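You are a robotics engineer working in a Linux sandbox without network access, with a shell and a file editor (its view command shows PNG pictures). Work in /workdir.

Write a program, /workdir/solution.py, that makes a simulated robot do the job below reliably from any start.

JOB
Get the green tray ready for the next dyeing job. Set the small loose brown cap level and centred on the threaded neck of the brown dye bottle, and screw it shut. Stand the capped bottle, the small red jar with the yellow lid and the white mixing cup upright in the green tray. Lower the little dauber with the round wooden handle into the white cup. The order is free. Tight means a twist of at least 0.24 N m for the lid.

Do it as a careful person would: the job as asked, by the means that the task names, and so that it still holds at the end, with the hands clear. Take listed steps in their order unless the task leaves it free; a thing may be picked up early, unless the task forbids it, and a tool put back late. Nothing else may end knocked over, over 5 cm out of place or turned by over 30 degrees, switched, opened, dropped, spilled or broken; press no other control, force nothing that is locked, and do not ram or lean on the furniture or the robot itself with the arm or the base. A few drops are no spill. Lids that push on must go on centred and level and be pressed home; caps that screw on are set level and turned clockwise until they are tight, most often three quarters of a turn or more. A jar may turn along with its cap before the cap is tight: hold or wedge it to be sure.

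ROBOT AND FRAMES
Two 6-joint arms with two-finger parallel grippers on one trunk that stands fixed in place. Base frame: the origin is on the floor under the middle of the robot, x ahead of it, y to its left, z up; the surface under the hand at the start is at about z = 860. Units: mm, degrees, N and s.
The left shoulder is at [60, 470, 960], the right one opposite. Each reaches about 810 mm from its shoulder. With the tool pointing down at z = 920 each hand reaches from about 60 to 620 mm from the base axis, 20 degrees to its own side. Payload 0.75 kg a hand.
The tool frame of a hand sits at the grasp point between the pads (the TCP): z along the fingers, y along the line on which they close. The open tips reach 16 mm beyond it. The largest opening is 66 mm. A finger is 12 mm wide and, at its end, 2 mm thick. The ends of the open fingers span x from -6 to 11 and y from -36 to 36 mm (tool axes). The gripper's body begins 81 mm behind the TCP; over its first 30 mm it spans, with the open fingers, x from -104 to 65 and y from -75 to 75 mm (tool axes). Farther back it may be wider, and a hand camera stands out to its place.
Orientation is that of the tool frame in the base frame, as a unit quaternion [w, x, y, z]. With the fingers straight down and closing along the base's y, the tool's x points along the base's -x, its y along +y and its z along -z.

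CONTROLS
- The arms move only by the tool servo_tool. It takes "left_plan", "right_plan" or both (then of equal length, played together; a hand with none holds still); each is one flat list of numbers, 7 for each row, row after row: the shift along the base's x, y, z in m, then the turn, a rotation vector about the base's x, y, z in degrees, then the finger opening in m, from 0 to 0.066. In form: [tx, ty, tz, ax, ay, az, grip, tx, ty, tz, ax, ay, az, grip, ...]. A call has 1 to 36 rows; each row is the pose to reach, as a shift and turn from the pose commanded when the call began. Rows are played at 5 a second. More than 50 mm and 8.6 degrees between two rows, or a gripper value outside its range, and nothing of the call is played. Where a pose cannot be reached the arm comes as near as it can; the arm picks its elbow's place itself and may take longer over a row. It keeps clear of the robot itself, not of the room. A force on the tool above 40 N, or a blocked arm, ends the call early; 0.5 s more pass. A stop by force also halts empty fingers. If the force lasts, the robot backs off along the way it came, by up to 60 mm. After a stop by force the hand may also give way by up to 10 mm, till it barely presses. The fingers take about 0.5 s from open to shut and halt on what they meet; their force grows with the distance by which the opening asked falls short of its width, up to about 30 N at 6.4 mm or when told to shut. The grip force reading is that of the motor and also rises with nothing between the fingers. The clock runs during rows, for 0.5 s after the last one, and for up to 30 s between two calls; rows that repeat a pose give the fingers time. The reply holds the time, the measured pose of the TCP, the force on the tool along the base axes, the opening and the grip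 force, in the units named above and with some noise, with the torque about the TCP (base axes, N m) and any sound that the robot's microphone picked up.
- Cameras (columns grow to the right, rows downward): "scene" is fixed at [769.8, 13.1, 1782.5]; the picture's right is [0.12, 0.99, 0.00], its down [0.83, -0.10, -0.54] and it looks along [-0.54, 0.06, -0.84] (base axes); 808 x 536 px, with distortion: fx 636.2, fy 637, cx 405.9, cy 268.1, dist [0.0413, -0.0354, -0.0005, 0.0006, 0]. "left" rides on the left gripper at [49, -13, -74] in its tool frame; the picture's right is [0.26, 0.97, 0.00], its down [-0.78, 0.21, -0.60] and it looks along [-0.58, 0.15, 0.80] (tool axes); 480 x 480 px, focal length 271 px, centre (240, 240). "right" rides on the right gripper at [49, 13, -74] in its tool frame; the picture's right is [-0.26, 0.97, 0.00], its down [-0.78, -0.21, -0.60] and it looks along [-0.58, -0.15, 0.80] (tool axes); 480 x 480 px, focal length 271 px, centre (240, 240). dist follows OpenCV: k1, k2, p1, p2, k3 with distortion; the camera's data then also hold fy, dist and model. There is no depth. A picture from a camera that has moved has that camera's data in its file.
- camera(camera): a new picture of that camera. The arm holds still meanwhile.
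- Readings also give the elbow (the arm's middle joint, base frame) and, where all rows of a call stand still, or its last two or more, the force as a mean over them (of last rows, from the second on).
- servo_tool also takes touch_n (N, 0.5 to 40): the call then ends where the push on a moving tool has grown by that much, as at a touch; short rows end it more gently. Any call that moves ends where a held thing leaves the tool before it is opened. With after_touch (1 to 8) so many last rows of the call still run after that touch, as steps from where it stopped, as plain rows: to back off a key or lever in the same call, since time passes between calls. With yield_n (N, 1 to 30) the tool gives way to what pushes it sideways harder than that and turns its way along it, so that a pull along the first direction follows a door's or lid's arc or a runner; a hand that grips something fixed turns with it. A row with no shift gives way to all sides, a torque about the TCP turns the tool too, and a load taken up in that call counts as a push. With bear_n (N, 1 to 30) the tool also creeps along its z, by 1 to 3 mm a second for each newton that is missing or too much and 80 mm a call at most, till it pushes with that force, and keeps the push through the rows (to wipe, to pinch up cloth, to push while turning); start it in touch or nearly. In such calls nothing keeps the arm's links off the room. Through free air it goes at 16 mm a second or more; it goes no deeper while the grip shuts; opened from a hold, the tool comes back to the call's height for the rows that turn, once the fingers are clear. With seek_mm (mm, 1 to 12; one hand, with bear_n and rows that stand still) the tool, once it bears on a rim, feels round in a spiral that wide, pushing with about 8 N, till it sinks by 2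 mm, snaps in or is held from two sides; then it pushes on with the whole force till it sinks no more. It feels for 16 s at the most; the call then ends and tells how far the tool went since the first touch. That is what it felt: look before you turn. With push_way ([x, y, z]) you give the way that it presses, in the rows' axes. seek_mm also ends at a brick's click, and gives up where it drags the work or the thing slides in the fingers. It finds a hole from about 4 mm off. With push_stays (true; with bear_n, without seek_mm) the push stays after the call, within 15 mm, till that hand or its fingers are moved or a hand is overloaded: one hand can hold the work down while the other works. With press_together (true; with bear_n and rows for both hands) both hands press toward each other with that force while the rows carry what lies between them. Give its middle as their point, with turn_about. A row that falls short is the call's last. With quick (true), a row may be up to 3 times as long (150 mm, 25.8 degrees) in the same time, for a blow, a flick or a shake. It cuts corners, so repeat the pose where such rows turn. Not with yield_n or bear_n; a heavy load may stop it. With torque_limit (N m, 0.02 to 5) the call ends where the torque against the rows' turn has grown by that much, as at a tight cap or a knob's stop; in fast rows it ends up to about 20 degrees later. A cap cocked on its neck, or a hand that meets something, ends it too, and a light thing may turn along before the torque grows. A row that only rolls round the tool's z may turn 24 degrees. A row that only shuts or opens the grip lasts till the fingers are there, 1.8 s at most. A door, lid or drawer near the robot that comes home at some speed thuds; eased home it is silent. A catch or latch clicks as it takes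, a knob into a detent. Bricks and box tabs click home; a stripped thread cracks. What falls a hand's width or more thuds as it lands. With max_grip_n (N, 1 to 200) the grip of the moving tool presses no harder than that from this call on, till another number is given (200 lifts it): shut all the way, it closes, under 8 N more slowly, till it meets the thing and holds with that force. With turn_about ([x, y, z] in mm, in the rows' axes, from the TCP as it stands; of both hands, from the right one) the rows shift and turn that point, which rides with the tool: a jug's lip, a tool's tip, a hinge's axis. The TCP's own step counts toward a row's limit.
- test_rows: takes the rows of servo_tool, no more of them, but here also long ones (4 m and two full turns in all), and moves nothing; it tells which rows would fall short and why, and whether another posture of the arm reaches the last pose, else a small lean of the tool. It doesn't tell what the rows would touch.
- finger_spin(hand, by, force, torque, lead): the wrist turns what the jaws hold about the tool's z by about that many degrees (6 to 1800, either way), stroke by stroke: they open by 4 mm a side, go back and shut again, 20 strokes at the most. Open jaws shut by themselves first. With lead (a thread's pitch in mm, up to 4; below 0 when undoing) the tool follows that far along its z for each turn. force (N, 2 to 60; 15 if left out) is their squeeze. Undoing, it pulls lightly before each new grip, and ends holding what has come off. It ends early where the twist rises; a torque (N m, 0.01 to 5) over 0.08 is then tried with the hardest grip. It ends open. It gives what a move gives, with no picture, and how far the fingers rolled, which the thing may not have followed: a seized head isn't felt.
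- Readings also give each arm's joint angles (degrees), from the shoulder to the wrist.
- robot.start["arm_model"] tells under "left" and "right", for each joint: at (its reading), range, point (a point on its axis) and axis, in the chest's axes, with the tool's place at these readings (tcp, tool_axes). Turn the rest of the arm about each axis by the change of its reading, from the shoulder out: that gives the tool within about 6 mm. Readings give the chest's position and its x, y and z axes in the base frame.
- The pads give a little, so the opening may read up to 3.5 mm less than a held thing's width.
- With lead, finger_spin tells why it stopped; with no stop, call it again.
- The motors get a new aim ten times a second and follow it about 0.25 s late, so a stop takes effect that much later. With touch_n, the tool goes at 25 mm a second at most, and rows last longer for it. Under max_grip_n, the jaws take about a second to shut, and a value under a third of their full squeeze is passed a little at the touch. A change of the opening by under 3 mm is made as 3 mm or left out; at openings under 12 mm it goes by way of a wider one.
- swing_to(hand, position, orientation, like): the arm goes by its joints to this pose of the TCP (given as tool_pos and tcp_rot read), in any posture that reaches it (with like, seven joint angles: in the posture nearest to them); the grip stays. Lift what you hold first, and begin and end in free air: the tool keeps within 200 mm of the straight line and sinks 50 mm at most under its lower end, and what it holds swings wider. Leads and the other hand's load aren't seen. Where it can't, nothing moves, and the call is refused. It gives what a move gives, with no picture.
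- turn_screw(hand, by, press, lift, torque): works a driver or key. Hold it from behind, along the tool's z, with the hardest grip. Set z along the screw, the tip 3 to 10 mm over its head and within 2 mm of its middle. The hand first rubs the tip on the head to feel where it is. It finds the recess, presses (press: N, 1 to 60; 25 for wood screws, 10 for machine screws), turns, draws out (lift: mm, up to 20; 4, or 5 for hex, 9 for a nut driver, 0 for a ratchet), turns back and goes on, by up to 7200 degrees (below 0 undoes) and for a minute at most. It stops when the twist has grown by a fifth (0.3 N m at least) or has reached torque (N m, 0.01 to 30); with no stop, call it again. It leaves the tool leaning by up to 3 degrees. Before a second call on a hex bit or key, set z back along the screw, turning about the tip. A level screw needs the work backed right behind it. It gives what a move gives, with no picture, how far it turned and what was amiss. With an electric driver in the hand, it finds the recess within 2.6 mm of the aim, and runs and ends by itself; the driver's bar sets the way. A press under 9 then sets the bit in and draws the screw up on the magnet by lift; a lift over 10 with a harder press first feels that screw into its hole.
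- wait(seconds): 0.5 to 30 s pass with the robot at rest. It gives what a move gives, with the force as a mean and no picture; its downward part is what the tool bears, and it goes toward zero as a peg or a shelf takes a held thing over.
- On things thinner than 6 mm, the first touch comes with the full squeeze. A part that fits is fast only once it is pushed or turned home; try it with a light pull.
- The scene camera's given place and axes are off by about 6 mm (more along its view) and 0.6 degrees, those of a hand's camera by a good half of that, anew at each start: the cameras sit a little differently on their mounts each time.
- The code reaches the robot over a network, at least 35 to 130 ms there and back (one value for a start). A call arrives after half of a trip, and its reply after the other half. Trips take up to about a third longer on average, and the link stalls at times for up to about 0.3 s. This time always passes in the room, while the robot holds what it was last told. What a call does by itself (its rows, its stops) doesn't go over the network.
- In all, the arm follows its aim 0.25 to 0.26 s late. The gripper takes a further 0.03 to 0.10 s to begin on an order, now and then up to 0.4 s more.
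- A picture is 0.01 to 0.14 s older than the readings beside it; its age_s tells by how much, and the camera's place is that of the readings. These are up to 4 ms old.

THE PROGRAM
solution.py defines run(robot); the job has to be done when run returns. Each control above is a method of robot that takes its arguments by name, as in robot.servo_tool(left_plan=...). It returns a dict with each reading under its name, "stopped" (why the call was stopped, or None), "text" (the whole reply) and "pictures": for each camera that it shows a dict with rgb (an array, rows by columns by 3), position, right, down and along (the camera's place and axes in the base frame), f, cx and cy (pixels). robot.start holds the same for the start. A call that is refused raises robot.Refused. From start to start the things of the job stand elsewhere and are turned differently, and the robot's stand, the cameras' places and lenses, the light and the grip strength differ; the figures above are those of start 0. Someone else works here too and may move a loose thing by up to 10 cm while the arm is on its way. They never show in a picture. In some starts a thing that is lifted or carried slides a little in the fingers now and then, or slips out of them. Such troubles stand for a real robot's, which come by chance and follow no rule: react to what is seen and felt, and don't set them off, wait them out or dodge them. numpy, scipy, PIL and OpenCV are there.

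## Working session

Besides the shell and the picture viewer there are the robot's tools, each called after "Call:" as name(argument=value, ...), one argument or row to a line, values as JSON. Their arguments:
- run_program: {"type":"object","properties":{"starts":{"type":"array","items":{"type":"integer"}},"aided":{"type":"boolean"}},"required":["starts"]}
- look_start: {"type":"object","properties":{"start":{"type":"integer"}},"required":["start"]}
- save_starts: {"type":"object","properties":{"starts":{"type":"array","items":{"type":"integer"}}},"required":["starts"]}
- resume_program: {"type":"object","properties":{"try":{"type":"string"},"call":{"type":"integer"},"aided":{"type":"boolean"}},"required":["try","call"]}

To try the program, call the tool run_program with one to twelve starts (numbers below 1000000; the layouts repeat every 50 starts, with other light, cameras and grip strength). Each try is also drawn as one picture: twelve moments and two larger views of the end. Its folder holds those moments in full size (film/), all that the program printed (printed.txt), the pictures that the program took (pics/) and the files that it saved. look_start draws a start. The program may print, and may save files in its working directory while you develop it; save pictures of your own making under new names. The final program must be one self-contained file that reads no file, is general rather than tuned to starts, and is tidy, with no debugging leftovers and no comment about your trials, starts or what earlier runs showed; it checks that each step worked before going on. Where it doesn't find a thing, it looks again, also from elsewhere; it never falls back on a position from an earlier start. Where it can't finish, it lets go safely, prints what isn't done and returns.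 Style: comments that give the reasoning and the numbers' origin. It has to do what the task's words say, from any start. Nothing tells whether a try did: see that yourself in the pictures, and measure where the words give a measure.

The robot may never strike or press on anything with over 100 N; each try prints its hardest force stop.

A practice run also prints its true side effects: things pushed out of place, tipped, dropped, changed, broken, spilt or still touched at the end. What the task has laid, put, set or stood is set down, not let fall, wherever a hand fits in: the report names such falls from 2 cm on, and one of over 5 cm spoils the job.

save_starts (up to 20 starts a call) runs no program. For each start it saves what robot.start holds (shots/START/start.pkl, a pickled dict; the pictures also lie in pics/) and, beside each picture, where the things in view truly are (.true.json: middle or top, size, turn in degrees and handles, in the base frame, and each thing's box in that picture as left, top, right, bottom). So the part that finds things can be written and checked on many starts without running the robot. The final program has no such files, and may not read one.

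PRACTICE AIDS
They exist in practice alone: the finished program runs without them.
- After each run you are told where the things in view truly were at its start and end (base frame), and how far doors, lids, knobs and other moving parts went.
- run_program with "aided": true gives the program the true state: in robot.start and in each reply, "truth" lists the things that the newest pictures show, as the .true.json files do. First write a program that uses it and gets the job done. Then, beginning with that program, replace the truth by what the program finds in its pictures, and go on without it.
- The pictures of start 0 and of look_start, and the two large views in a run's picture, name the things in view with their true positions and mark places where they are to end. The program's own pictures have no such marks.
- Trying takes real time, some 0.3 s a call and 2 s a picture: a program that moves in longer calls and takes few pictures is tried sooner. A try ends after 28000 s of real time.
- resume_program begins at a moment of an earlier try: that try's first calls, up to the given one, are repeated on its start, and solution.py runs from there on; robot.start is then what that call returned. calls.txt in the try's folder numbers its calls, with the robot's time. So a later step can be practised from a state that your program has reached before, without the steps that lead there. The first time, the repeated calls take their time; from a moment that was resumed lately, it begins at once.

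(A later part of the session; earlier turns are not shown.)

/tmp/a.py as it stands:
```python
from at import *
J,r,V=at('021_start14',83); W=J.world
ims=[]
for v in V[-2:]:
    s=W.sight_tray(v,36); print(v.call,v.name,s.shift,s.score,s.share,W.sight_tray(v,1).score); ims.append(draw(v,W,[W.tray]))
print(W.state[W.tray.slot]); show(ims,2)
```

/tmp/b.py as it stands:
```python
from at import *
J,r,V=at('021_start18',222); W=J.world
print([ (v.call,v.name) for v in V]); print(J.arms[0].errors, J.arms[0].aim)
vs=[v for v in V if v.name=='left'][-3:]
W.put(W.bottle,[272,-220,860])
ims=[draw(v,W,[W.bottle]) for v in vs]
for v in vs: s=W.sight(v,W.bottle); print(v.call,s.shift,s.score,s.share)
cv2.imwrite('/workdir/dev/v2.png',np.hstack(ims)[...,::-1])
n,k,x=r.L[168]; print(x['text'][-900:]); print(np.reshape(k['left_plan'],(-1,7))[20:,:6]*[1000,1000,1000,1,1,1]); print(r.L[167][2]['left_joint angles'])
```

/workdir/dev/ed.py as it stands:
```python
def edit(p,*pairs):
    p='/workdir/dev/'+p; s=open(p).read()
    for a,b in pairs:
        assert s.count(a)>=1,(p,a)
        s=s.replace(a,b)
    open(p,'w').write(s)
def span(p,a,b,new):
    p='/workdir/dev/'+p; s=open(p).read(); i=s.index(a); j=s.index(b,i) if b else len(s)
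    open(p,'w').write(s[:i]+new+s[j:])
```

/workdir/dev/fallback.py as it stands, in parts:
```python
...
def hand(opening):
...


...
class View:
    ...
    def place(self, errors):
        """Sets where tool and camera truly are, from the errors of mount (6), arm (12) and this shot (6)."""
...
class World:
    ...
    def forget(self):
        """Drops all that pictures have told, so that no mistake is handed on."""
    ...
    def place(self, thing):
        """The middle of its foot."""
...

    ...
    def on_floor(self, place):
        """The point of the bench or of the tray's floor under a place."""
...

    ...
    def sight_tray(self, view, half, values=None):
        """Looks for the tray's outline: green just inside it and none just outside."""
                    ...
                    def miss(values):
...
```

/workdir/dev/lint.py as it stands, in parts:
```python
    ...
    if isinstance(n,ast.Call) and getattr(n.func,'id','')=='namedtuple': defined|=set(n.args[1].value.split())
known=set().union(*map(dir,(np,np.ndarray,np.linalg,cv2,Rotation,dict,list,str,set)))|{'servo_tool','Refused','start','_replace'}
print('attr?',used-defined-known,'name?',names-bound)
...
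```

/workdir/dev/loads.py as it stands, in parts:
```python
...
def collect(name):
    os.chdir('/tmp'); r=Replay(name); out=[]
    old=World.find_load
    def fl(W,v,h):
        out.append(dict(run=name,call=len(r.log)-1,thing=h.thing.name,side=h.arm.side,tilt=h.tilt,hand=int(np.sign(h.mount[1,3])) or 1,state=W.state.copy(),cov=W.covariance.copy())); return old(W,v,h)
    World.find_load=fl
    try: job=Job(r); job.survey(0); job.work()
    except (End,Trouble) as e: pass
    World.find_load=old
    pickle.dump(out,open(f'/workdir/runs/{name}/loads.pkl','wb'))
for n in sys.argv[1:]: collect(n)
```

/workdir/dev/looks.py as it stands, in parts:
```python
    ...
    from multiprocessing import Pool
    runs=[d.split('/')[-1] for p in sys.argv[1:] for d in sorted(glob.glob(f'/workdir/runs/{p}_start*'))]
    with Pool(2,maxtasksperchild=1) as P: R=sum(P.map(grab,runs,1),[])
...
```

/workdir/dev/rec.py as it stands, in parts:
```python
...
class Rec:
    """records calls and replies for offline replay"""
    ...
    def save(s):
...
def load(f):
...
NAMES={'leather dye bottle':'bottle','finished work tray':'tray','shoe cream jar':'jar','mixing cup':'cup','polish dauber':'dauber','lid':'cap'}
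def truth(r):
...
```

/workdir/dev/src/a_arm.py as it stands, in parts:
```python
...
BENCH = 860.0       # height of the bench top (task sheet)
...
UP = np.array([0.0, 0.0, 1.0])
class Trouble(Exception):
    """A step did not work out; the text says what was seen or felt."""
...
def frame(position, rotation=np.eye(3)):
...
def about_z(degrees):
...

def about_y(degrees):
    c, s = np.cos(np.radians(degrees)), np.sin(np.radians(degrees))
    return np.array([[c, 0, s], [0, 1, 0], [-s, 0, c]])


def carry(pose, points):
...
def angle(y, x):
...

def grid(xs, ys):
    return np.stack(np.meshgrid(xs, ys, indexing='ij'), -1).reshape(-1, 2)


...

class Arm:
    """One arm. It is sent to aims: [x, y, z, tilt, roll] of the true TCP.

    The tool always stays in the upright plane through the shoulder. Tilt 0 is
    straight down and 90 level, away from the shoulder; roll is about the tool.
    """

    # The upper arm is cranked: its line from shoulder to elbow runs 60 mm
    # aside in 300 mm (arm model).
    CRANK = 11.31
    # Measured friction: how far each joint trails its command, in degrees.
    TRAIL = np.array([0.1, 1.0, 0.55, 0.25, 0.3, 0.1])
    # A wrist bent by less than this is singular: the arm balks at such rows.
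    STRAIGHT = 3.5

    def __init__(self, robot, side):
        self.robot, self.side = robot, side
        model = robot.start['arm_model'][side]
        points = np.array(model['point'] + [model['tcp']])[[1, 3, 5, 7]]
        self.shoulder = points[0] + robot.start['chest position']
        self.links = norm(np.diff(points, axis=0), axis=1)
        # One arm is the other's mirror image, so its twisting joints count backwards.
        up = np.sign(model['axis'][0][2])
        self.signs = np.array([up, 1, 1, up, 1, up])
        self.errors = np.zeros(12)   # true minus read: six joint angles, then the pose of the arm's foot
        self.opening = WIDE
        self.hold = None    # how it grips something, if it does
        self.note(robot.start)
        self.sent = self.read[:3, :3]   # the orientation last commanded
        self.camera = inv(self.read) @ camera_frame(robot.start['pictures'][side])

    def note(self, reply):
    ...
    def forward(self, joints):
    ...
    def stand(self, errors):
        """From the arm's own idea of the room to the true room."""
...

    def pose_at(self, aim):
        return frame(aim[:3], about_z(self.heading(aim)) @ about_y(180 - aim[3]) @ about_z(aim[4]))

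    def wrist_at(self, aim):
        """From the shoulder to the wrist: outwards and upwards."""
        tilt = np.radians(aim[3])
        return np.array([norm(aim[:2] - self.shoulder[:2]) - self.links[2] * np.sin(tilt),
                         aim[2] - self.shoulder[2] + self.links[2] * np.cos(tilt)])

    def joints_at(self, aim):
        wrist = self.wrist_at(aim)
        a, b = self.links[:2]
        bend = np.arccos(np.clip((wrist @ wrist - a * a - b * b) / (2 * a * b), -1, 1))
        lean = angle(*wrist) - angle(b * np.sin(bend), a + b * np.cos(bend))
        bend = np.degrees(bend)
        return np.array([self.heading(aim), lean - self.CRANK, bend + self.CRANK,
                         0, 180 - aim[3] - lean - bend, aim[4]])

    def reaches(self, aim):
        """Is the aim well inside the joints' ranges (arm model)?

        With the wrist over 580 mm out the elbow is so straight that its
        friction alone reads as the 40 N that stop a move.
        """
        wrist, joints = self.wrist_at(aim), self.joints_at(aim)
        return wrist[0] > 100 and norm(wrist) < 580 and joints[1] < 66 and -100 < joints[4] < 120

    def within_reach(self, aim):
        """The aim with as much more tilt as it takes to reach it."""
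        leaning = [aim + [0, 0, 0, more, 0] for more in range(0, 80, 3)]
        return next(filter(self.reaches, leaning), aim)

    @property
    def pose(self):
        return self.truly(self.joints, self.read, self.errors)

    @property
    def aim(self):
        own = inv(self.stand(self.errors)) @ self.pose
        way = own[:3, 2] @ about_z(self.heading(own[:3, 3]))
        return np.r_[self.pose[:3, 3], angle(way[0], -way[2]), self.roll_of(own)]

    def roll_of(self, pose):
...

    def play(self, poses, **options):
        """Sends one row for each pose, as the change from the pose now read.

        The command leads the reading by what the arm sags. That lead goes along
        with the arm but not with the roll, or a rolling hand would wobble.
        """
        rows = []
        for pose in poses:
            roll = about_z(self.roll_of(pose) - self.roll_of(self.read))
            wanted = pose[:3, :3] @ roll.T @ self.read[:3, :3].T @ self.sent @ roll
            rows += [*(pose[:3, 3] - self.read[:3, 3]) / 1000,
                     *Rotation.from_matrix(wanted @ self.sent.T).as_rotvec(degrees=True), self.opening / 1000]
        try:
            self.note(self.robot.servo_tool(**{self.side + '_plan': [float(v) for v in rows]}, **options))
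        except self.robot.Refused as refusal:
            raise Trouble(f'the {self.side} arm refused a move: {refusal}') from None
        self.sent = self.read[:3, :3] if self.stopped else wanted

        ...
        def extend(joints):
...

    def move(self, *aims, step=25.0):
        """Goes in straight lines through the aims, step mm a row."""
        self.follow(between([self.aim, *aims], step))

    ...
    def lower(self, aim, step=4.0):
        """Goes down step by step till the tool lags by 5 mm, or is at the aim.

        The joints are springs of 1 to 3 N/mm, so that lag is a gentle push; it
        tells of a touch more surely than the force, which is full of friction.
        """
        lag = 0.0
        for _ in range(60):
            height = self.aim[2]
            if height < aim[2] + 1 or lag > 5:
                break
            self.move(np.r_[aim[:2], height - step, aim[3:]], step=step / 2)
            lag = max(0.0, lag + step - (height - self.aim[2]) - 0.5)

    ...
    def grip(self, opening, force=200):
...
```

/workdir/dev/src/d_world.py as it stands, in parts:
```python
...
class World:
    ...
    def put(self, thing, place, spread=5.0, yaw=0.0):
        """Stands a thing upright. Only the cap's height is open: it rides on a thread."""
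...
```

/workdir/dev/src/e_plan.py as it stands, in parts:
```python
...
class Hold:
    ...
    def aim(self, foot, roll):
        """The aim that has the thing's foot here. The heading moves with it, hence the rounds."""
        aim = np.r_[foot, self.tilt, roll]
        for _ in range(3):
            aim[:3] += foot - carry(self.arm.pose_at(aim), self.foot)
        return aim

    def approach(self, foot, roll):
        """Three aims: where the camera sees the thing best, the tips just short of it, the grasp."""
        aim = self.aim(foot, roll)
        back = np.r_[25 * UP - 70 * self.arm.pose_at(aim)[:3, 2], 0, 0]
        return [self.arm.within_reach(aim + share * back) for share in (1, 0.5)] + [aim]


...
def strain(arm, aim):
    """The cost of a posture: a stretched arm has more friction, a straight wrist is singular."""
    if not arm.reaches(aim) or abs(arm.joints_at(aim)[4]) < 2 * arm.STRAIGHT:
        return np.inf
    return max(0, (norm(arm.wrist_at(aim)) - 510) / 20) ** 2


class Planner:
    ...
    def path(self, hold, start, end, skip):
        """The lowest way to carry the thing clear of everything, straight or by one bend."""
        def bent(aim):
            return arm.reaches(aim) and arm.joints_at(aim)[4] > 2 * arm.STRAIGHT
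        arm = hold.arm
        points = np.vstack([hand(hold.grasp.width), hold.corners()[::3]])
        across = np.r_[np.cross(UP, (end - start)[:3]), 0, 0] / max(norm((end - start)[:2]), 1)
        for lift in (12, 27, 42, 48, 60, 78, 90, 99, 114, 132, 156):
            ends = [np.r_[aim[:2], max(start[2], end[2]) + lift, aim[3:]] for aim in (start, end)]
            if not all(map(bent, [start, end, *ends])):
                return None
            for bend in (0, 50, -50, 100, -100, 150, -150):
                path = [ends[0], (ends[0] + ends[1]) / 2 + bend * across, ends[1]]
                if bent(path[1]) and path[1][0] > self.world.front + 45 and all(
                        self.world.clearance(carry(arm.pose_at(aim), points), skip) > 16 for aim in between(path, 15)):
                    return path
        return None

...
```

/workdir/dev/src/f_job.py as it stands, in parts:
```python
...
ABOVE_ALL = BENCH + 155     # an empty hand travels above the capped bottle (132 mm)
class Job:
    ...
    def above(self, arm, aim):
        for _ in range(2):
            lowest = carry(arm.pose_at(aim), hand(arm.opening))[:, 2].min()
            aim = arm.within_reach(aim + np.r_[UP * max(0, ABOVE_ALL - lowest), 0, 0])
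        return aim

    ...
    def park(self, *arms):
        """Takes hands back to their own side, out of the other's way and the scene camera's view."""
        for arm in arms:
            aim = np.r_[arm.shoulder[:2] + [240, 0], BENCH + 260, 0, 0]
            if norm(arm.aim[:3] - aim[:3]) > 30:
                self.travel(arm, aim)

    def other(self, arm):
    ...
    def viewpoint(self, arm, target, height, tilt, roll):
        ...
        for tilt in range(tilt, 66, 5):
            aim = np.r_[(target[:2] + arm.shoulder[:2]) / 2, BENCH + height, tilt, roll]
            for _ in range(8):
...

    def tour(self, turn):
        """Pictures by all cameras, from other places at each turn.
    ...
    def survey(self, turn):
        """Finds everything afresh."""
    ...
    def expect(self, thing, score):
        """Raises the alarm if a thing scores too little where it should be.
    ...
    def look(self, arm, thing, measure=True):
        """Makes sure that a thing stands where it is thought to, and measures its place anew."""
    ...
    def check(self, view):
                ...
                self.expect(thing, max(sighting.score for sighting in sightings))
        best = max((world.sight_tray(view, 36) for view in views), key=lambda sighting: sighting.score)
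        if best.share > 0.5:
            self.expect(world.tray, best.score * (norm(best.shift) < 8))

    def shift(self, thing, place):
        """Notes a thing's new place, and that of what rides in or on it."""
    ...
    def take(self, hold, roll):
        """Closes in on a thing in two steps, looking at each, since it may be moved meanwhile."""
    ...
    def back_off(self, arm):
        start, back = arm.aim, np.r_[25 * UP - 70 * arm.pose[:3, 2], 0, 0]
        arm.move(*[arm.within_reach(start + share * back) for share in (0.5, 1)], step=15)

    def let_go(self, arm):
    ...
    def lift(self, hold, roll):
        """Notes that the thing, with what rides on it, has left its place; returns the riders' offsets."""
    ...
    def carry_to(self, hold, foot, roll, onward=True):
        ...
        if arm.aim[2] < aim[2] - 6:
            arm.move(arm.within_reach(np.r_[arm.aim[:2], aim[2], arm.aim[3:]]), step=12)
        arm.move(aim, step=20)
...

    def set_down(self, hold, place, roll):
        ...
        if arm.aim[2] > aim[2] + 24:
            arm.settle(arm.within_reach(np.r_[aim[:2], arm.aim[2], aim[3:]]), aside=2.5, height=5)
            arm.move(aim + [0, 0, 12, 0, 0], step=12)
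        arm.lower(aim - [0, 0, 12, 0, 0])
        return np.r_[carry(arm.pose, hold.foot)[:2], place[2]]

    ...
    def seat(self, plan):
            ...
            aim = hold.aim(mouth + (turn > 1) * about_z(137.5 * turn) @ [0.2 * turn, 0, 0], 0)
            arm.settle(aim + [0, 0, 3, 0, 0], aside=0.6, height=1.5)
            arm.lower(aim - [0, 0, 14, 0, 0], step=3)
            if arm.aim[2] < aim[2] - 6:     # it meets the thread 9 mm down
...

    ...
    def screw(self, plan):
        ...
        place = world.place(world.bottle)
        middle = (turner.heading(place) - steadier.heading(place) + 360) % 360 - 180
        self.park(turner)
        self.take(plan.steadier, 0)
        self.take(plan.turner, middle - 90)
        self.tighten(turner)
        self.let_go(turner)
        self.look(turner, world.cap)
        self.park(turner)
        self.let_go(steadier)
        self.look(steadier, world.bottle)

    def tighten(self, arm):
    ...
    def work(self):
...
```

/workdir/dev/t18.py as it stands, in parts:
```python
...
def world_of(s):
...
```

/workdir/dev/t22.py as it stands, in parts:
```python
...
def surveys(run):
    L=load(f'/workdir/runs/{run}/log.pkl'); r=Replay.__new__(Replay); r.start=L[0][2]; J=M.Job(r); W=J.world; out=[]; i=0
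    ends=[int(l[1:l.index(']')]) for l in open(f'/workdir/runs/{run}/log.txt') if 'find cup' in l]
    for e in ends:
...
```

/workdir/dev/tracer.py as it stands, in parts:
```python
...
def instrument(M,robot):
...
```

```bash
cd /workdir/dev; cat > py <<'EOF'
#!/bin/bash
cd /workdir/dev; PYTHONPATH=/workdir/dev:/workdir/dev/src:$PYTHONPATH exec python3 "$@"
EOF
chmod +x py; ./py /tmp/a.py & ./py /tmp/b.py; wait
```

```text
Looking again: the tray is not seen where it should be.
END (84, 'servo_tool')
82 right [0. 0. 0. 0. 0. 0.] 0.23486328125 0.23515625 0.23567708690961203
83 scene [-3. -9.  0.  0.  0.  0.] 0.6673802916848044 0.67265075 0.6507921814918518
[455.5 -26.7 860.   -0.   -0.    0.3]
Looking again: the jar is not seen where it should be.
Looking again: the left arm did not arrive: left hand out of reach, approached as far as the arm can: row 27 (row 27: the arm can't take that pose from this posture; short by 19.0 mm and 6.0 degrees).
END (223, 'servo_tool')
[(180, 'left'), (183, 'right'), (185, 'right'), (187, 'right'), (189, 'right'), (191, 'right'), (195, 'left'), (196, 'scene'), (198, 'left'), (203, 'right'), (204, 'scene'), (207, 'right'), (218, 'right'), (222, 'left')]
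[-0.6  0.5 -0.1  1.3 -1.3  0.8 -0.8 -1.4  0.9  0.3 -0.3 -0.1] [ 255.7 -161.7  964.2   77.8    0.3]
195 [ 3.5 -7.   0.   0.   0.   0. ] 0.3409015 0.6039823008849557
198 [ 2.3 -2.9  0.   0.   0.   0. ] 0.3171502 0.649325626204239
222 [ 0. -7.  0.  0.  0.  0.] 0.31951305 0.6180257510729614
: 375.3
left_tool_pos: [261.5, -106.2, 1051.5]
left_tcp_rot: [0.452, 0.465, 0.685, -0.331]
left_ft_force: [-3.4, 14.4, -0.2]
left_moment: [0.36, 0.17, 0.1]
left_width: 66.0
left_grasp_force: 0.0
left_joint angles: [70.8, 16.8, 0.0, 93.5, -14.7, 1.5, 16.8]
left_elbow: [107.0, 334.1, 1230.0]
left hand out of reach, approached as far as the arm can: row 27 (row 27: the arm can't take that pose from this posture; short by 19.0 mm and 6.0 degrees)
right_tool_pos: [299.5, -464.6, 1125.2]
right_tcp_rot: [0.0, -0.029, 0.999, 0.038]
right_ft_force: [-1.2, 0.5, -2.5]
right_moment: [-0.08, -0.13, -0.06]
right_width: 46.3
right_grasp_force: 0.1
right_joint angles: [-2.4, -21.3, 0.0, 99.1, 4.5, 102.4, -4.8]
right_elbow: [6.9, -467.9, 1260.9]
left joints allow a turn about the tool's z of: [300.0, -210.0]
chest position: [0.2, 0.0, 960.1]
chest axes: [[1.0, 0.0, 0.0], [0.0, 1.0, 0.0], [0.0, 0.0, 1.0]]
[[ -22.4 -412.4  -41.3  -25.8  -46.9  -57. ]
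 [ -24.1 -447.   -44.7  -29.1  -50.3  -58. ]
 [ -25.8 -481.7  -48.   -32.3  -53.7  -58.6]
 [ -27.5 -516.4  -51.4  -35.6  -57.1  -58.9]
 [ -29.3 -551.2  -54.8  -38.9  -60.4  -59. ]
 [ -33.4 -580.4  -74.6  -39.2  -59.4  -60.3]
 [ -30.3 -587.7  -51.6  -43.4  -65.4  -58.2]
 [ -30.3 -587.7  -51.6  -43.4  -65.4  -58.2]
 [ -33.  -620.8  -61.3  -45.5  -67.   -58.4]
 [ -33.6 -618.2 -102.2  -44.9  -66.3  -58.6]
 [ -33.6 -618.2 -102.2  -44.9  -66.3  -58.6]
 [ -33.6 -618.2 -102.2  -44.9  -66.3  -58.6]
 [ -32.6 -618.   -90.3  -45.5  -67.1  -58.1]]
[-2.5, -22.0, 0.0, 98.7, 2.6, 103.0, -0.2]
```

View /workdir/dev/v.png

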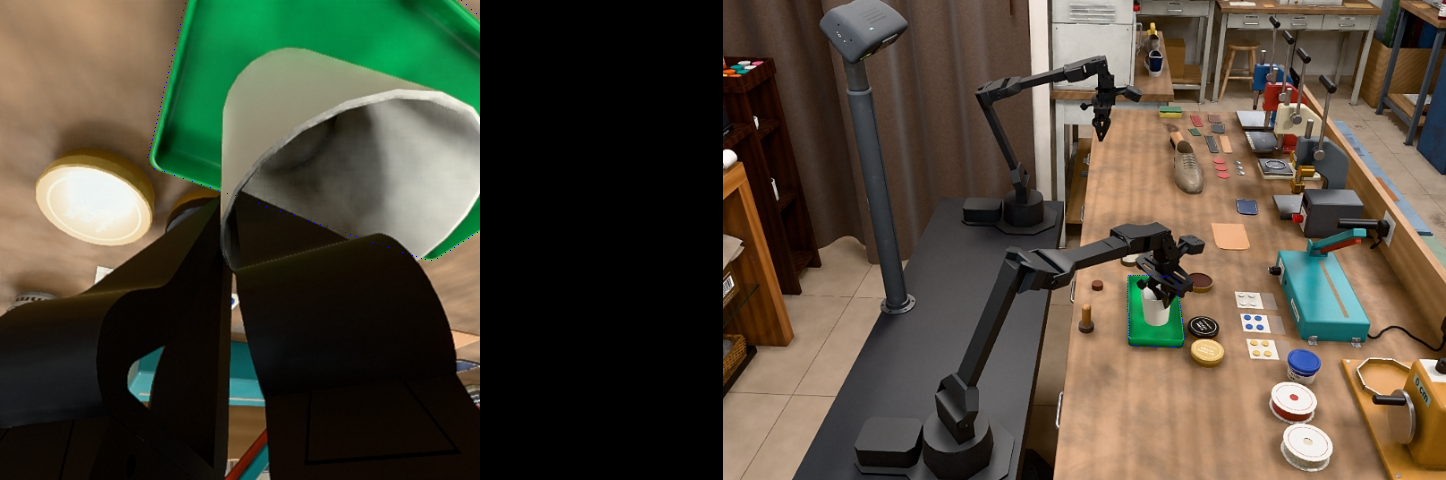

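View /workdir/dev/v2.png

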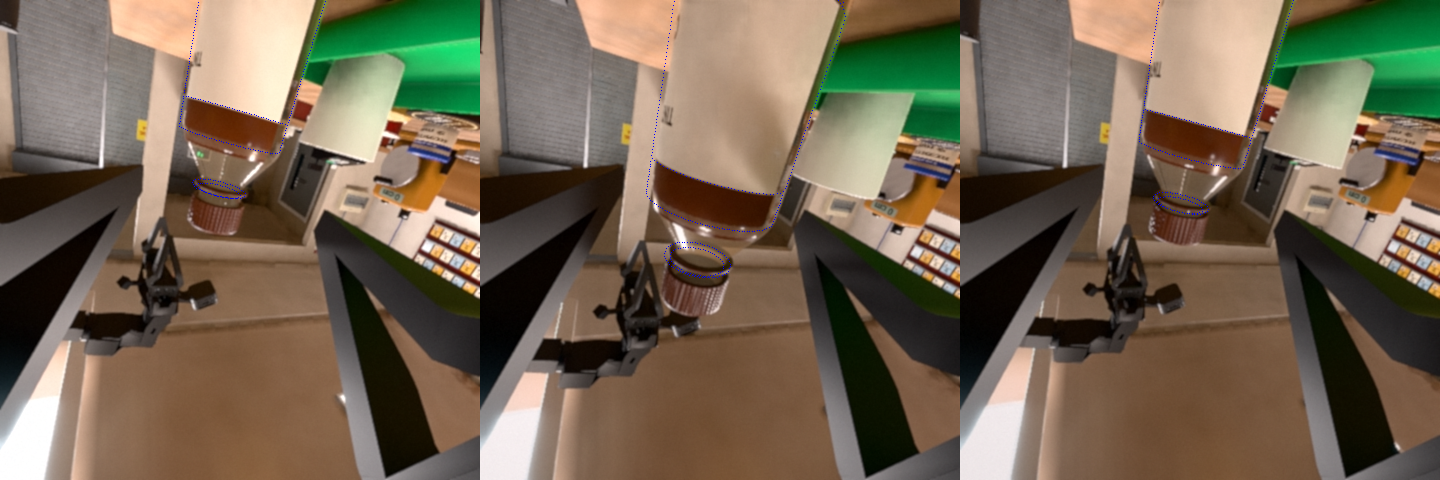

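```bash
cd /workdir/dev; cat > seatstat.py <<'EOF'
import sys,glob,re; from rec import *
np.set_printoptions(precision=1,suppress=True,linewidth=200)
E=[]
for d in [d for p in sys.argv[1:] for d in sorted(glob.glob(f'/workdir/runs/{p}_start*'))]:
    T=open(d+'/log.txt').read().split('\n'); L=pickle.load(open(d+'/log.pkl','rb'))
    for i,l in enumerate(T):
        if ' neck ' in l and ' settle ' in T[i+1] and ' lower ' in T[i+2]:
            num=lambda s:np.array(re.findall(r'-?\d+\.?\d*',s),float)
            c=int(T[i+1][1:T[i+1].index(']')]); t=truth(L[c][2]); side=T[i+1].split()[2]
            if 'cap' not in t or 'bottle' not in t: continue
            neck=num(l.split('neck')[1].split(']')[0]); cap=num(l.split('cap')[1].split(']')[0]); aim=num(T[i+1].split(side)[1].split(']')[0]); miss=num(T[i+1].split('miss')[1].split(']')[0])
            low=num(T[i+2].split('lower')[1].split(']')[0])
            h=np.arctan2(neck[1]-(470 if side=='left' else -470),neck[0]-60); R=np.array([[np.cos(h),np.sin(h)],[-np.sin(h),np.cos(h)]])
            off=R@(t['cap']-t['bottle'])[:2]; e=off-R@miss[:2]; E.append([side=='left',*e,low[2]<8])
            print(d.split('/')[-1],side[0],'true off',off,'err',e,'drift',R@(low-miss)[:2],'capstate',cap[:5],'neckz %.1f'%(neck[2]-988),'capz true-est %.1f'%(t['cap'][2]-8-(neck[2]+3+miss[2])),'OK' if low[2]<8 else 'miss')
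E=np.array(E)
for s in (0,1): print(s,E[E[:,0]==s].mean(0).round(2).tolist(),E[E[:,0]==s].std(0).round(2).tolist())
EOF
./py seatstat.py 017 020 021
```

```text
017_start1 l true off [0. 0.] err [-0.2 -0.6] drift [-0.2 -0.8] capstate [-1.   0.2 -1.7 -0.1  1. ] neckz -2.1 capz true-est 2.5 OK
017_start2 r true off [-0.8 -0.6] err [-1.2 -0.7] drift [ 0.1 -0.1] capstate [ 2.2 -0.1 -2.9 -0.1  0.1] neckz -1.8 capz true-est 2.7 OK
017_start5 l true off [0. 0.] err [-0.1  0.1] drift [-0.8  0.6] capstate [ 0.1  0.2 -0.7 -0.   1.1] neckz -1.5 capz true-est 1.7 OK
017_start9 r true off [0.8 2.1] err [0.9 1. ] drift [ 1.  -0.5] capstate [-0.9  0.1 -3.  -0.4  2.7] neckz -1.7 capz true-est 3.0 miss
017_start9 r true off [0.7 0.7] err [0.7 1. ] drift [ 0.8 -0.2] capstate [-1.3  0.2 -2.8 -0.9  3.7] neckz -1.5 capz true-est 2.5 miss
017_start9 r true off [1.5 1.4] err [1.3 0.9] drift [ 0.2 -1.1] capstate [-1.3  0.2 -2.9 -1.   1.6] neckz -1.8 capz true-est 3.1 miss
017_start9 r true off [0.7 0.7] err [0.7 1.1] drift [ 0.7 -0. ] capstate [-1.7  0.3 -2.8 -1.2  4. ] neckz -2.0 capz true-est 1.9 miss
017_start9 r true off [2.2 2. ] err [1.1 1. ] drift [ 0.7 -1.2] capstate [-1.6  0.3 -2.9 -1.5  3.9] neckz -1.8 capz true-est 2.4 OK
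020_start10 l true off [ 0.8 -0.6] err [ 0.8 -0.7] drift [0.6 0. ] capstate [ 0.2  0.2  0.7 -0.3  0.7] neckz 0.2 capz true-est 0.4 OK
020_start12 r true off [0. 0.] err [-0.6  0.1] drift [ 0.6 -0. ] capstate [ 1.9 -0.3  0.7  0.3 -0. ] neckz -0.2 capz true-est 0.5 OK
020_start13 l true off [0.5 0.8] err [0.  0.8] drift [-0.4  0.4] capstate [ 1.2  0.1 -2.8 -0.1  0.9] neckz 0.1 capz true-est 1.8 OK
020_start6 r true off [0. 0.] err [-0.3  0.1] drift [0.6 0.4] capstate [ 0.2 -0.4 -1.8  0.2  0.9] neckz -0.4 capz true-est 0.5 OK
020_start8 l true off [0. 0.] err [0.2 0.4] drift [-0.1  0.6] capstate [-0.2  0.2 -0.3 -0.2  0.4] neckz 0.0 capz true-est 1.3 OK
021_start14 l true off [-0.7  0.7] err [-0.4  0.4] drift [0.7 0. ] capstate [ 0.3  0.1 -2.4 -0.1  0.5] neckz 0.1 capz true-est 0.4 OK
021_start15 l true off [ 0.8 -0.7] err [ 0.6 -0.2] drift [0.3 0.4] capstate [-0.7  0.2 -0.8 -0.1  1.2] neckz -0.0 capz true-est 0.3 miss
021_start15 l true off [0. 0.] err [0.3 0.4] drift [0.4 0.6] capstate [-0.8  0.3 -0.8 -0.1  1.5] neckz -0.1 capz true-est 0.6 OK
021_start16 r true off [0.9 0.5] err [0.6 0.2] drift [-0.9 -0.2] capstate [ 0.7 -0.1 -1.7  0.1  2.1] neckz -0.2 capz true-est 0.2 miss
021_start16 r true off [ 1.3 -0.4] err [1.3 0. ] drift [-0.2  0.7] capstate [ 0.6 -0.  -1.5  0.2  0.9] neckz -0.4 capz true-est 0.4 OK
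021_start18 r true off [0. 0.] err [-0.6 -0.1] drift [-0.1 -0.2] capstate [ 1.6 -0.1 -1.   0.1  0.3] neckz -0.5 capz true-est 1.4 OK
021_start19 r true off [ 0.6 -0.8] err [ 0.9 -1.1] drift [ 0.8 -0.5] capstate [-1.2  0.1 -1.6  0.   1.3] neckz -1.1 capz true-est 1.0 miss
021_start19 r true off [-0.1 -1.4] err [-0.2 -1.3] drift [0.8 0.5] capstate [-1.1  0.1 -1.8 -0.   1.3] neckz -0.5 capz true-est 1.2 miss
021_start19 r true off [ 0.6 -0.8] err [ 0.9 -0.6] drift [0.7 0.3] capstate [-1.7  0.2 -1.2  0.   2.5] neckz -0.8 capz true-est 0.2 miss
021_start19 r true off [ 0.6 -0.8] err [ 1.1 -0.5] drift [1.2 0.4] capstate [-1.2  0.2 -1.7 -0.   1.6] neckz -0.6 capz true-est 1.5 miss
021_start19 r true off [0. 0.] err [-0.3  0.2] drift [ 0.4 -0.7] capstate [-1.2  0.2 -1.8  0.1  1.6] neckz -1.0 capz true-est 1.2 OK
021_start3 l true off [-0.7  0.7] err [-0.3  0.6] drift [ 0.9 -0.1] capstate [ 0.8  0.1 -2.8 -0.1  0.9] neckz 0.0 capz true-est 1.0 OK
021_start4 r true off [0. 0.] err [ 0.5 -0.2] drift [ 1.  -0.3] capstate [ 0.5  0.  -0.7  0.1  0.3] neckz -0.6 capz true-est 1.0 OK
0 [0.0, 0.41, 0.07, 0.47] [0.0, 0.75, 0.73, 0.5]
1 [1.0, 0.1, 0.12, 0.89] [0.0, 0.39, 0.5, 0.31]
```

```bash
cd /workdir/dev; cp -r src /workdir/dev/src_v021; cat > /tmp/e.py <<'EOF'
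from ed import *
A='src/a_arm.py'
edit(A,("""def about_y(degrees):""","""def about_x(degrees):
    c, s = np.cos(np.radians(degrees)), np.sin(np.radians(degrees))
    return np.array([[1, 0, 0], [0, c, -s], [0, s, c]])


def about_y(degrees):"""),
("""def grid(xs, ys):""","""def wrapped(degrees, period=360):
    return (degrees + period / 2) % period - period / 2


def grid(xs, ys):"""),
('''class Arm:
    """One arm. It is sent to aims: [x, y, z, tilt, roll] of the true TCP.

    The tool always stays in the upright plane through the shoulder. Tilt 0 is
    straight down and 90 level, away from the shoulder; roll is about the tool.
    """
''','''def aim_at(point, tilt=0.0, roll=0.0):
    """An aim is [x, y, z, tilt, roll, sway] of the true TCP.

    Tilt 0 is straight down and 90 level, away from the shoulder; roll is about
    the tool. Sway, out of the upright plane through the shoulder, is needed
    only for things that have fallen over.
    """
    return np.r_[point, tilt, roll, 0.0]


def moved(aim, shift):
    return np.r_[aim[:3] + shift, aim[3:]]


def at_level(aim, z):
    return np.r_[aim[:2], z, aim[3:]]


class Arm:
    """One arm: its kinematics, its errors as far as they are known, and its moves."""
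'''),
("""    # A wrist bent by less than this is singular: the arm balks at such rows.
    STRAIGHT = 3.5""","""    # A wrist bent by less than this is nearly singular: the arm balks at such rows.
    STRAIGHT = 7.0"""))
span(A,"    def pose_at(","    def within_reach",'''    def pose_at(self, aim):
        return frame(aim[:3], about_z(self.heading(aim)) @ about_y(180 - aim[3]) @ about_x(aim[5]) @ about_z(aim[4]))

    def aim_of(self, pose):
        ahead, across, up = about_z(self.heading(pose[:3, 3])).T @ pose[:3, :3]
        return np.r_[pose[:3, 3], angle(ahead[2], -up[2]), angle(across[0], across[1]),
                     angle(-across[2], norm(across[:2]))]

    def solve(self, aim):
        """The joints for an aim, and how far the wrist then is from the shoulder: outwards, and in all."""
        pose, (a, b, c) = self.pose_at(aim), self.links
        wrist = aim[:3] - c * pose[:3, 2] - self.shoulder
        out, heading = np.hypot(*wrist[:2]), angle(wrist[1], wrist[0])
        bend = np.arccos(min(1, (wrist @ wrist - a * a - b * b) / (2 * a * b)))
        lean = angle(out, wrist[2]) - angle(b * np.sin(bend), a + b * np.cos(bend))
        bend = np.degrees(bend)
        tool = (about_z(heading) @ about_y(lean + bend)).T @ pose[:3, :3]
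        twist = wrapped(angle(tool[1, 2], tool[0, 2]), 180)
        tool = about_z(-twist) @ tool
        return np.array([heading, lean - self.CRANK, bend + self.CRANK, twist, angle(tool[0, 2], tool[2, 2]),
                         aim[4] + wrapped(angle(tool[1, 0], tool[1, 1]) - aim[4])]), out, norm(wrist)

    def reaches(self, aim):
        """Is the aim well inside the joints' ranges (arm model)?

        With the wrist over 580 mm out the elbow is so straight that its
        friction alone reads as the 40 N that stop a move.
        """
        joints, out, far = self.solve(aim)
        return out > 100 and far < 580 and joints[1] < 66 and -100 < joints[4] < 120 and abs(joints[5]) < 168

''')
edit(A,("leaning = [aim + [0, 0, 0, more, 0] for more in range(0, 80, 3)]","leaning = (aim + [0, 0, 0, more, 0, 0] for more in range(0, 80, 3))"))
span(A,"        own = inv(self.stand(self.errors)) @ self.pose\n","    def play(",'''        return np.r_[self.pose[:3, 3], self.aim_of(inv(self.stand(self.errors)) @ self.pose)[3:]]

    def call(self, control, **arguments):
        try:
            self.note(control(**arguments))
        except self.robot.Refused as refusal:
            raise Trouble(f'the {self.side} arm refused a move: {refusal}') from None

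''')
edit(A,("roll = about_z(self.roll_of(pose) - self.roll_of(self.read))","roll = about_z(self.aim_of(pose)[4] - self.aim_of(self.read)[4])"))
span(A,"        try:\n            self.note(self.robot.servo_tool","    def move(",'''        self.call(self.robot.servo_tool, **{self.side + '_plan': [float(v) for v in rows]}, **options)
        self.sent = self.read[:3, :3] if self.stopped else wanted

    def swing(self, joints):
        """Goes by the joints, as it must to get across the straight wrist."""
        pose = self.forward(joints)
        self.call(self.robot.swing_to, hand=self.side, position=pose[:3, 3].tolist(),
                  orientation=np.roll(Rotation.from_matrix(pose[:3, :3]).as_quat(), 1).tolist(),
                  like=np.insert(joints * self.signs, 2, 0).tolist())
        self.sent = (self.read if self.stopped else pose)[:3, :3]

    def follow(self, aims):
        """Runs through closely spaced aims, keeping the wrist bent to one side or the other."""
        own, path = inv(self.stand(self.errors)), [self.joints]
        for aim in aims:
            joints = self.solve(np.r_[carry(own, aim[:3]), aim[3:]])[0] - self.errors[:6]
            if abs(joints[4]) < self.STRAIGHT:
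                joints[3:] = -self.errors[3], np.copysign(self.STRAIGHT, joints[4]), aim[4] - self.errors[5]
            if joints[4] * path[-1][4] < 0:
                self.trace(path[1:])
                self.swing(joints)
                path = [self.joints]
            # A row may turn by 8.6 degrees, and the lead for friction takes up to 3 of them.
            turn = Rotation.from_matrix((inv(self.forward(path[-1])) @ self.forward(joints))[:3, :3])
            path.extend(np.linspace(path[-1], joints, int(np.degrees(turn.magnitude()) / 5.5) + 2)[1:])
        self.trace(path[1:])

    def trace(self, path):
        """Plays one row for each set of joints.

        Each joint is led by most of what it trails (all of it would overshoot).
        The last row takes the lead back, so every call starts unstrained.
        """
        for first in range(0, len(path), 30):
            poses, lead, mark = [], np.zeros(6), self.joints
            for joints in path[first:first + 30]:
                moving = abs(joints - mark) > 0.1   # the readings' step
                lead = np.where(moving, 0.8 * self.TRAIL * np.sign(joints - mark), lead)
                mark = np.where(moving, joints, mark)
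                poses.append(self.forward(joints + lead))
            self.play(poses + poses[-1:] * 2 + [self.forward(joints)])
            self.check_arrival()

    def check_arrival(self):
        if self.stopped:
            raise Trouble(f'the {self.side} arm did not arrive: {self.stopped}')

''')
edit(A,("""        self.sent = (self.read if self.stopped else pose)[:3, :3]
""","""        self.sent = (self.read if self.stopped else pose)[:3, :3]
        self.check_arrival()
"""),
("self.move(np.r_[aim[:2], height - step, aim[3:]], step=step / 2)","self.move(at_level(aim, height - step), step=step / 2)"))
P='src/e_plan.py'
edit(P,("aim = np.r_[foot, self.tilt, roll]","aim = aim_at(foot, self.tilt, roll)"),
("""        back = np.r_[25 * UP - 70 * self.arm.pose_at(aim)[:3, 2], 0, 0]
        return [self.arm.within_reach(aim + share * back) for share in (1, 0.5)] + [aim]""","""        return [self.arm.short_of(aim, share) for share in (1, 0.5)] + [aim]"""),
("""    if not arm.reaches(aim) or abs(arm.joints_at(aim)[4]) < 2 * arm.STRAIGHT:
        return np.inf
    return max(0, (norm(arm.wrist_at(aim)) - 510) / 20) ** 2""","""    joints, _, far = arm.solve(aim)
    return max(0, (far - 510) / 20) ** 2 if arm.reaches(aim) and abs(joints[4]) > arm.STRAIGHT else np.inf"""),
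("arm.joints_at(aim)[4] > 2 * arm.STRAIGHT","arm.solve(aim)[0][4] > arm.STRAIGHT"),
("across = np.r_[np.cross(UP, (end - start)[:3]), 0, 0] /","across = np.cross(UP, (end - start)[:3]) /"),
("ends = [np.r_[aim[:2], max(start[2], end[2]) + lift, aim[3:]] for aim in (start, end)]","ends = [at_level(aim, max(start[2], end[2]) + lift) for aim in (start, end)]"),
("(ends[0] + ends[1]) / 2 + bend * across","moved((ends[0] + ends[1]) / 2, bend * across)"))
edit(A,("""    @property
    def pose(self):""",'''    def short_of(self, aim, share):
        """On the way to a grasp: at share 1 the tool is 70 mm back and 25 mm higher."""
        return self.within_reach(moved(aim, share * (25 * UP - 70 * self.pose_at(aim)[:3, 2])))

    @property
    def pose(self):'''))
J='src/f_job.py'
edit(J,("aim + np.r_[UP * max(0, ABOVE_ALL - lowest), 0, 0]","moved(aim, UP * max(0, ABOVE_ALL - lowest))"),
("np.r_[arm.shoulder[:2] + [240, 0], BENCH + 260, 0, 0]","aim_at([*arm.shoulder[:2] + [240, 0], BENCH + 260])"),
("np.r_[(target[:2] + arm.shoulder[:2]) / 2, BENCH + height, tilt, roll]","aim_at([*(target + arm.shoulder)[:2] / 2, BENCH + height], tilt, roll)"),
("""        start, back = arm.aim, np.r_[25 * UP - 70 * arm.pose[:3, 2], 0, 0]
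        arm.move(*[arm.within_reach(start + share * back) for share in (0.5, 1)], step=15)""","""        arm.move(*[arm.short_of(arm.aim, share) for share in (0.5, 1)], step=15)"""),
("np.r_[arm.aim[:2], aim[2], arm.aim[3:]]","at_level(arm.aim, aim[2])"),
("np.r_[aim[:2], arm.aim[2], aim[3:]]","at_level(aim, arm.aim[2])"),
("aim + [0, 0, 12, 0, 0]","moved(aim, 12 * UP)"),("aim - [0, 0, 12, 0, 0]","moved(aim, -12 * UP)"),
("aim + [0, 0, 3, 0, 0]","moved(aim, 3 * UP)"),("aim - [0, 0, 14, 0, 0]","moved(aim, -14 * UP)"),
("middle = (turner.heading(place) - steadier.heading(place) + 360) % 360 - 180","middle = wrapped(turner.heading(place) - steadier.heading(place) + 180)"),
("""        self.take(plan.steadier, 0)
""","""        self.take(plan.steadier, 0)
        self.shift(world.bottle, place)     # the level view judges the distance poorly
"""),
("""        self.look(turner, world.cap)
        self.park(turner)
        self.let_go(steadier)
        self.look(steadier, world.bottle)
""","""        self.look(turner, world.cap)
        world.put(world.bottle, world.on_floor(world.place(world.cap)))
        self.park(turner)
        self.let_go(steadier)
"""),
("""        best = max((world.sight_tray(view, 36) for view in views), key=lambda sighting: sighting.score)
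        if best.share > 0.5:
            self.expect(world.tray, best.score * (norm(best.shift) < 8))
""","""        here = max((world.sight_tray(view, 6) for view in views), key=lambda sighting: sighting.share)
        if here.share > 0.5:
            # Slid along itself the tray still fits in part, but clearly better elsewhere.
            self.expect(world.tray, here.score * (here.score > 0.8 * world.sight_tray(here.view, 60).score))
"""))
EOF
./py /tmp/e.py; ./py lint.py; grep -n "0, 0\]" src/e_plan.py src/f_job.py; cat t19.py
```

```text
attr? {'swing_to'} name? set()
unused set() long []
src/f_job.py:33:            aim = aim_at([*arm.shoulder[:2] + [240, 0], BENCH + 260])
src/f_job.py:72:        middle = middle + min(turn, 1) * about_z(137.5 * turn) @ [40, 0, 0]
src/f_job.py:272:            aim = hold.aim(mouth + (turn > 1) * about_z(137.5 * turn) @ [0.2 * turn, 0, 0], 0)
src/f_job.py:286:        world.assume(world.neck, np.r_[world.on_floor(foot), 0, 0, 0], [3, 3, 1.5, 0, 0, 0])
from t18 import *
import f_job as M
def job_of(W):
    J=M.Job.__new__(M.Job); J.world=W; J.arms=W.arms; J.planner=Planner(W); J.tight=False; return J
def play(W):
    J=job_of(W); P=J.planner; out=[]
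    for k in range(16):
        if not W.undone(): return out
        try: m=P.next_step()
        except Trouble as t: return out+['FAIL %s'%[x.name for x in W.undone()]]
        if isinstance(m,Capping):
            if W.seated(W.cap): W.tight=True
            else: out.append('CAP:%s r%d'%(m.turner.arm.side[0],norm((W.place(W.bottle)-m.turner.arm.shoulder)[:2]))); W.put(W.cap,W.seat(W.cap))
        else:
            th=m.hold.thing; out.append('%s:%s t%d l%d c%.0f%s'%(th.name[:3],m.hold.arm.side[0],m.hold.tilt,m.path[0][2]-m.hold.aim(W.place(th),0)[2],m.cost,'' if W.over_tray(m.place) else '>%d,%d'%tuple(m.place[:2])))
            for o,d in [(o,W.place(o)-W.place(th)) for o in P.with_partner(th)]: W.put(o,m.place+d)
    return out+['LOOP']
if __name__=='__main__':
  for s in range(20):
    W,T=world_of(s)
    if len(T)<6: print(s,'missing',T.keys()); continue
    setup(W,T); t=time.time(); print(s,' '.join('%s%d,%d'%(k[:3],*T[k][:2]) for k in('tray','jar','cup','dauber','bottle','cap'))); print('    ','|'.join(play(W)),'%.0fs'%(time.time()-t))
```

```bash
cd /workdir/dev; sed -i "s/'servo_tool','Refused'/'servo_tool','swing_to','Refused'/" lint.py; cat t18.py; ./py - <<'EOF'
from t18 import *
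import time
W,T=world_of(0); a=W.arms[1]; rng=np.random.default_rng(0); e=[]
for k in range(2000):
    aim=np.r_[rng.uniform([250,-400,870,-40,-170,-40],[500,0,1000,80,170,40])]
    if a.reaches(aim):
        j=a.solve(aim)[0]; e.append([abs(a.forward(j)-a.pose_at(aim)).max(),abs(a.aim_of(a.pose_at(aim))-aim).max()])
print(len(e),np.max(e,0),a.links); t=time.time()
for k in range(1000): a.reaches(aim)
print(time.time()-t)
EOF
timeout 500 ./py t19.py | grep -v "^[0-9]" | cut -c1-200 | head -8
```

```text
import sys; sys.path.insert(0,'/workdir/dev/src'); sys.path.insert(0,'/workdir/dev')
import os; os.environ['OPENBLAS_NUM_THREADS']='1'
from e_plan import *
from rec import NAMES
import json,glob,pickle,time
np.set_printoptions(precision=0,suppress=True,linewidth=200)
class R: pass
def world_of(s):
    r=R(); r.start=pickle.load(open(f'/workdir/shots/{s}/start.pkl','rb')); W=World([Arm(r,h) for h in('left','right')]); T={}; tins=[]
    for f in glob.glob(f'/workdir/shots/{s}/pics/*.true.json'):
        for t in json.load(open(f))['things']:
            if 'centre' not in t: continue
            if t['name'] in NAMES and not(t['name']=='lid' and t['centre'][2]>880): T[NAMES[t['name']]]=np.array(t['centre'],float)
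    return W,T
def setup(W,T):
    for th in [W.tray]+W.loose: W.put(th,np.r_[T[th.name][:2],860])
    cells=W.CORNER+W.CELL*grid(*map(np.arange,W.CELLS)); tr=T['tray']; free=cells[:,0]>0; W.front=tr[0]-220
    for d in((115,-70),(115,-155),(115,125)): free&=norm(cells-tr[:2]-d,axis=1)>42
    W.room=W.CELL*cv2.distanceTransform(np.uint8(free).reshape(W.CELLS),cv2.DIST_L2,5)
def play(W):
    P=Planner(W); out=[]
    def do(m):
        th=m.hold.thing; out.append('%s:%s t%d l%d c%.0f%s'%(th.name,m.hold.arm.side[0],m.hold.tilt,m.path[0][2]-m.hold.aim(W.place(th),0)[2],m.cost,'' if W.over_tray(m.place) else '->%s'%m.place[:2].astype(int)))
        rid=[(o,W.place(o)-W.place(th)) for o in P.with_partner(th)]
        for o,d in rid: W.put(o,m.place+d)
    for th in (W.jar,W.cup,W.dauber,W.cap,W.bottle):
        for k in range(5):
            if W.seated(th) if W.host(th) else W.over_tray(W.place(th)): break
            m=P.capping() if th is W.cap else P.route(th,[W.seat(th)] if th is W.dauber else P.berths(th))
            if m is None: out.append(th.name+' NONE'); break
            if isinstance(m,Capping):
                out.append('CAP:%s r%d'%(m.turner.arm.side[0],norm((W.place(W.bottle)-m.turner.arm.shoulder)[:2]))); W.put(th,W.seat(th))
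            else: do(m)
        else: out.append('LOOP')
    return out
if __name__=='__main__':
  for s in range(20):
    W,T=world_of(s)
    if len(T)<6: print(s,'missing',T.keys()); continue
    setup(W,T); t=time.time(); print(s,T['tray'][:2],' | '.join(play(W)),'%.0fs'%(time.time()-t))
1600 [0. 0.] [306. 300. 200.]
0.06401944160461426
     jar:l t0 l27 c3>250,20|jar:r t18 l45 c5|cup:r t0 l45 c2|dau:r t0 l100 c5|bot:r t24 l42 c4>270,-180|CAP:r r358|bot:r t12 l45 c3 20s
     jar:l t36 l45 c10|cup:r t0 l45 c2|dau:r t0 l100 c5|CAP:l r381|bot:l t6 l12 c1>250,0|bot:r t0 l81 c6 11s
     jar:l t30 l51 c13|cup:r t0 l45 c2|dau:r t0 l100 c5|bot:r t42 l42 c6>250,-160|CAP:r r363|bot:r t0 l81 c5 16s
     jar:l t0 l42 c4>300,120|jar:r t36 l45 c8|cup:r t6 l45 c3|dau:r t6 l100 c6|bot:l t0 l12 c1>340,180|CAP:l r403|bot:l t30 l45 c5 19s
     jar:r t30 l45 c11|cup:r t0 l45 c2|dau:r t0 l100 c5|bot:r t12 l42 c3>250,-200|CAP:r r330|bot:r t6 l45 c3 8s
     jar:l t36 l45 c9|cup:r t24 l45 c4|dau:r t24 l100 c7|CAP:l r422|bot:l t42 l45 c12 5s
     jar:l t0 l12 c1>250,0|jar:r t0 l45 c3|cup:r t0 l45 c2|dau:r t0 l100 c5|bot:r t24 l42 c4>270,-200|CAP:r r342|bot:r t6 l45 c3 10s
     jar:l t30 l45 c8|cup:r t12 l45 c3|dau:r t12 l100 c6|CAP:l r407|bot:l t36 l45 c9 6s/workdir/dev/src/a_arm.py:155: RuntimeWarning: invalid value encountered in arccos
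  bend = np.arccos(min(1, (wrist @ wrist - a * a - b * b) / (2 * a * b)))
```

```bash
cd /workdir/dev; sed -i 's|bend = np.arccos(min(1, (wrist @ wrist - a \* a - b \* b) / (2 \* a \* b)))|bend = np.arccos(np.clip((wrist @ wrist - a * a - b * b) / (2 * a * b), -1, 1))|' src/a_arm.py
cat > devrun.py <<'EOF'
import json,traceback,os
import f_job as M
from tracer import instrument
from rec import *
def topple(J,name,rng,lift=None,turn=None,part=0.0):
    """development only: lifts a thing, leans it and lets it fall"""
    W=J.world; th=getattr(W,name); P=J.planner; here=W.place(th).copy()
    spots=sorted(P.spots(th),key=lambda s:np.linalg.norm(s-here)*0.3+rng.uniform(0,60)-0.3*s[0])
    m=next(m for s in spots if (m:=P.move(th,s))); h=m.hold; a=h.arm; J.park(J.other(a)); J.take(h,m.rolls[0]); J.lift(h,0)
    a.move(*m.path,step=20)
    if lift: a.move(a.within_reach(M.moved(h.aim(m.place,m.rolls[1]),M.UP*lift)))
    for k in range(200):
        d=rng.uniform(0,6.28); T=turn if turn is not None else 55
        aim=a.aim+[0,0,0,T*np.cos(d),0,T*np.sin(d)*0.8]
        if a.reaches(aim) and M.carry(a.pose_at(aim),M.hand(66))[:,2].min()>900 and a.solve(aim)[0][4]>15: a.move(aim); break
    a.hold=None; a.grip(66 if name!='cup' else 40); J.robot.wait(seconds=2); a.move(a.short_of(a.aim,1)); J.park(a)
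    M.log('TOPPLED',name,[(t['centre'],t.get('tilt')) for t in J.robot.camera(camera='scene').get('truth',[]) if NAMES.get(t['name'])==name])
def run(robot):
    start=int(os.getcwd().split('start')[-1].split('_')[0]); mode=eval(open('/workdir/dev/mode.txt').read()); now=None
    if not('arm_model' in robot.start and robot.start['time_s']<0.01):
        now=robot.start; robot=Rec(robot); robot.start=load('/workdir/runs/%s/log.pkl'%mode['from'])[0][2]; robot.log=[('start',{},robot.start),('now',{},now)]
    else: robot=Rec(robot)
    log=instrument(M,robot); todo=mode.get(start,mode.get('all',[]))
    try:
        J=M.Job(robot); rng=np.random.default_rng(start+mode.get('seed',0))
        if now:
            for a in J.arms: a.note(now); a.sent=a.read[:3,:3]
            J.world.tight=mode.get('tight',False)
        for k,t in enumerate(todo):
            if t=='stop': J.world.forget(); J.tour(0); return
            if t=='work': J.survey(0); J.work(); continue
            if k==0: J.survey(0)
            topple(J,*t[:1],rng,*t[1:])
        M.Job=lambda r:J
        M.run(robot)
    except M.Trouble as t: print(t)
    except Exception: print(traceback.format_exc()[-600:])
    finally: robot.save(); pickle.dump(M.LOADS,open('loads.pkl','wb')); open('sights.txt','w').write(repr(M.SIGHTS))
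EOF
echo "{'all':[('cap',130,60),('dauber',60),('cup',50),('jar',50),'stop'], 18:[]}" > mode.txt; cat /workdir/solution.py
```

```text
import sys; sys.path.insert(0,'/workdir/dev'); sys.path.insert(0,'/workdir/dev/src')
from devrun import run
```

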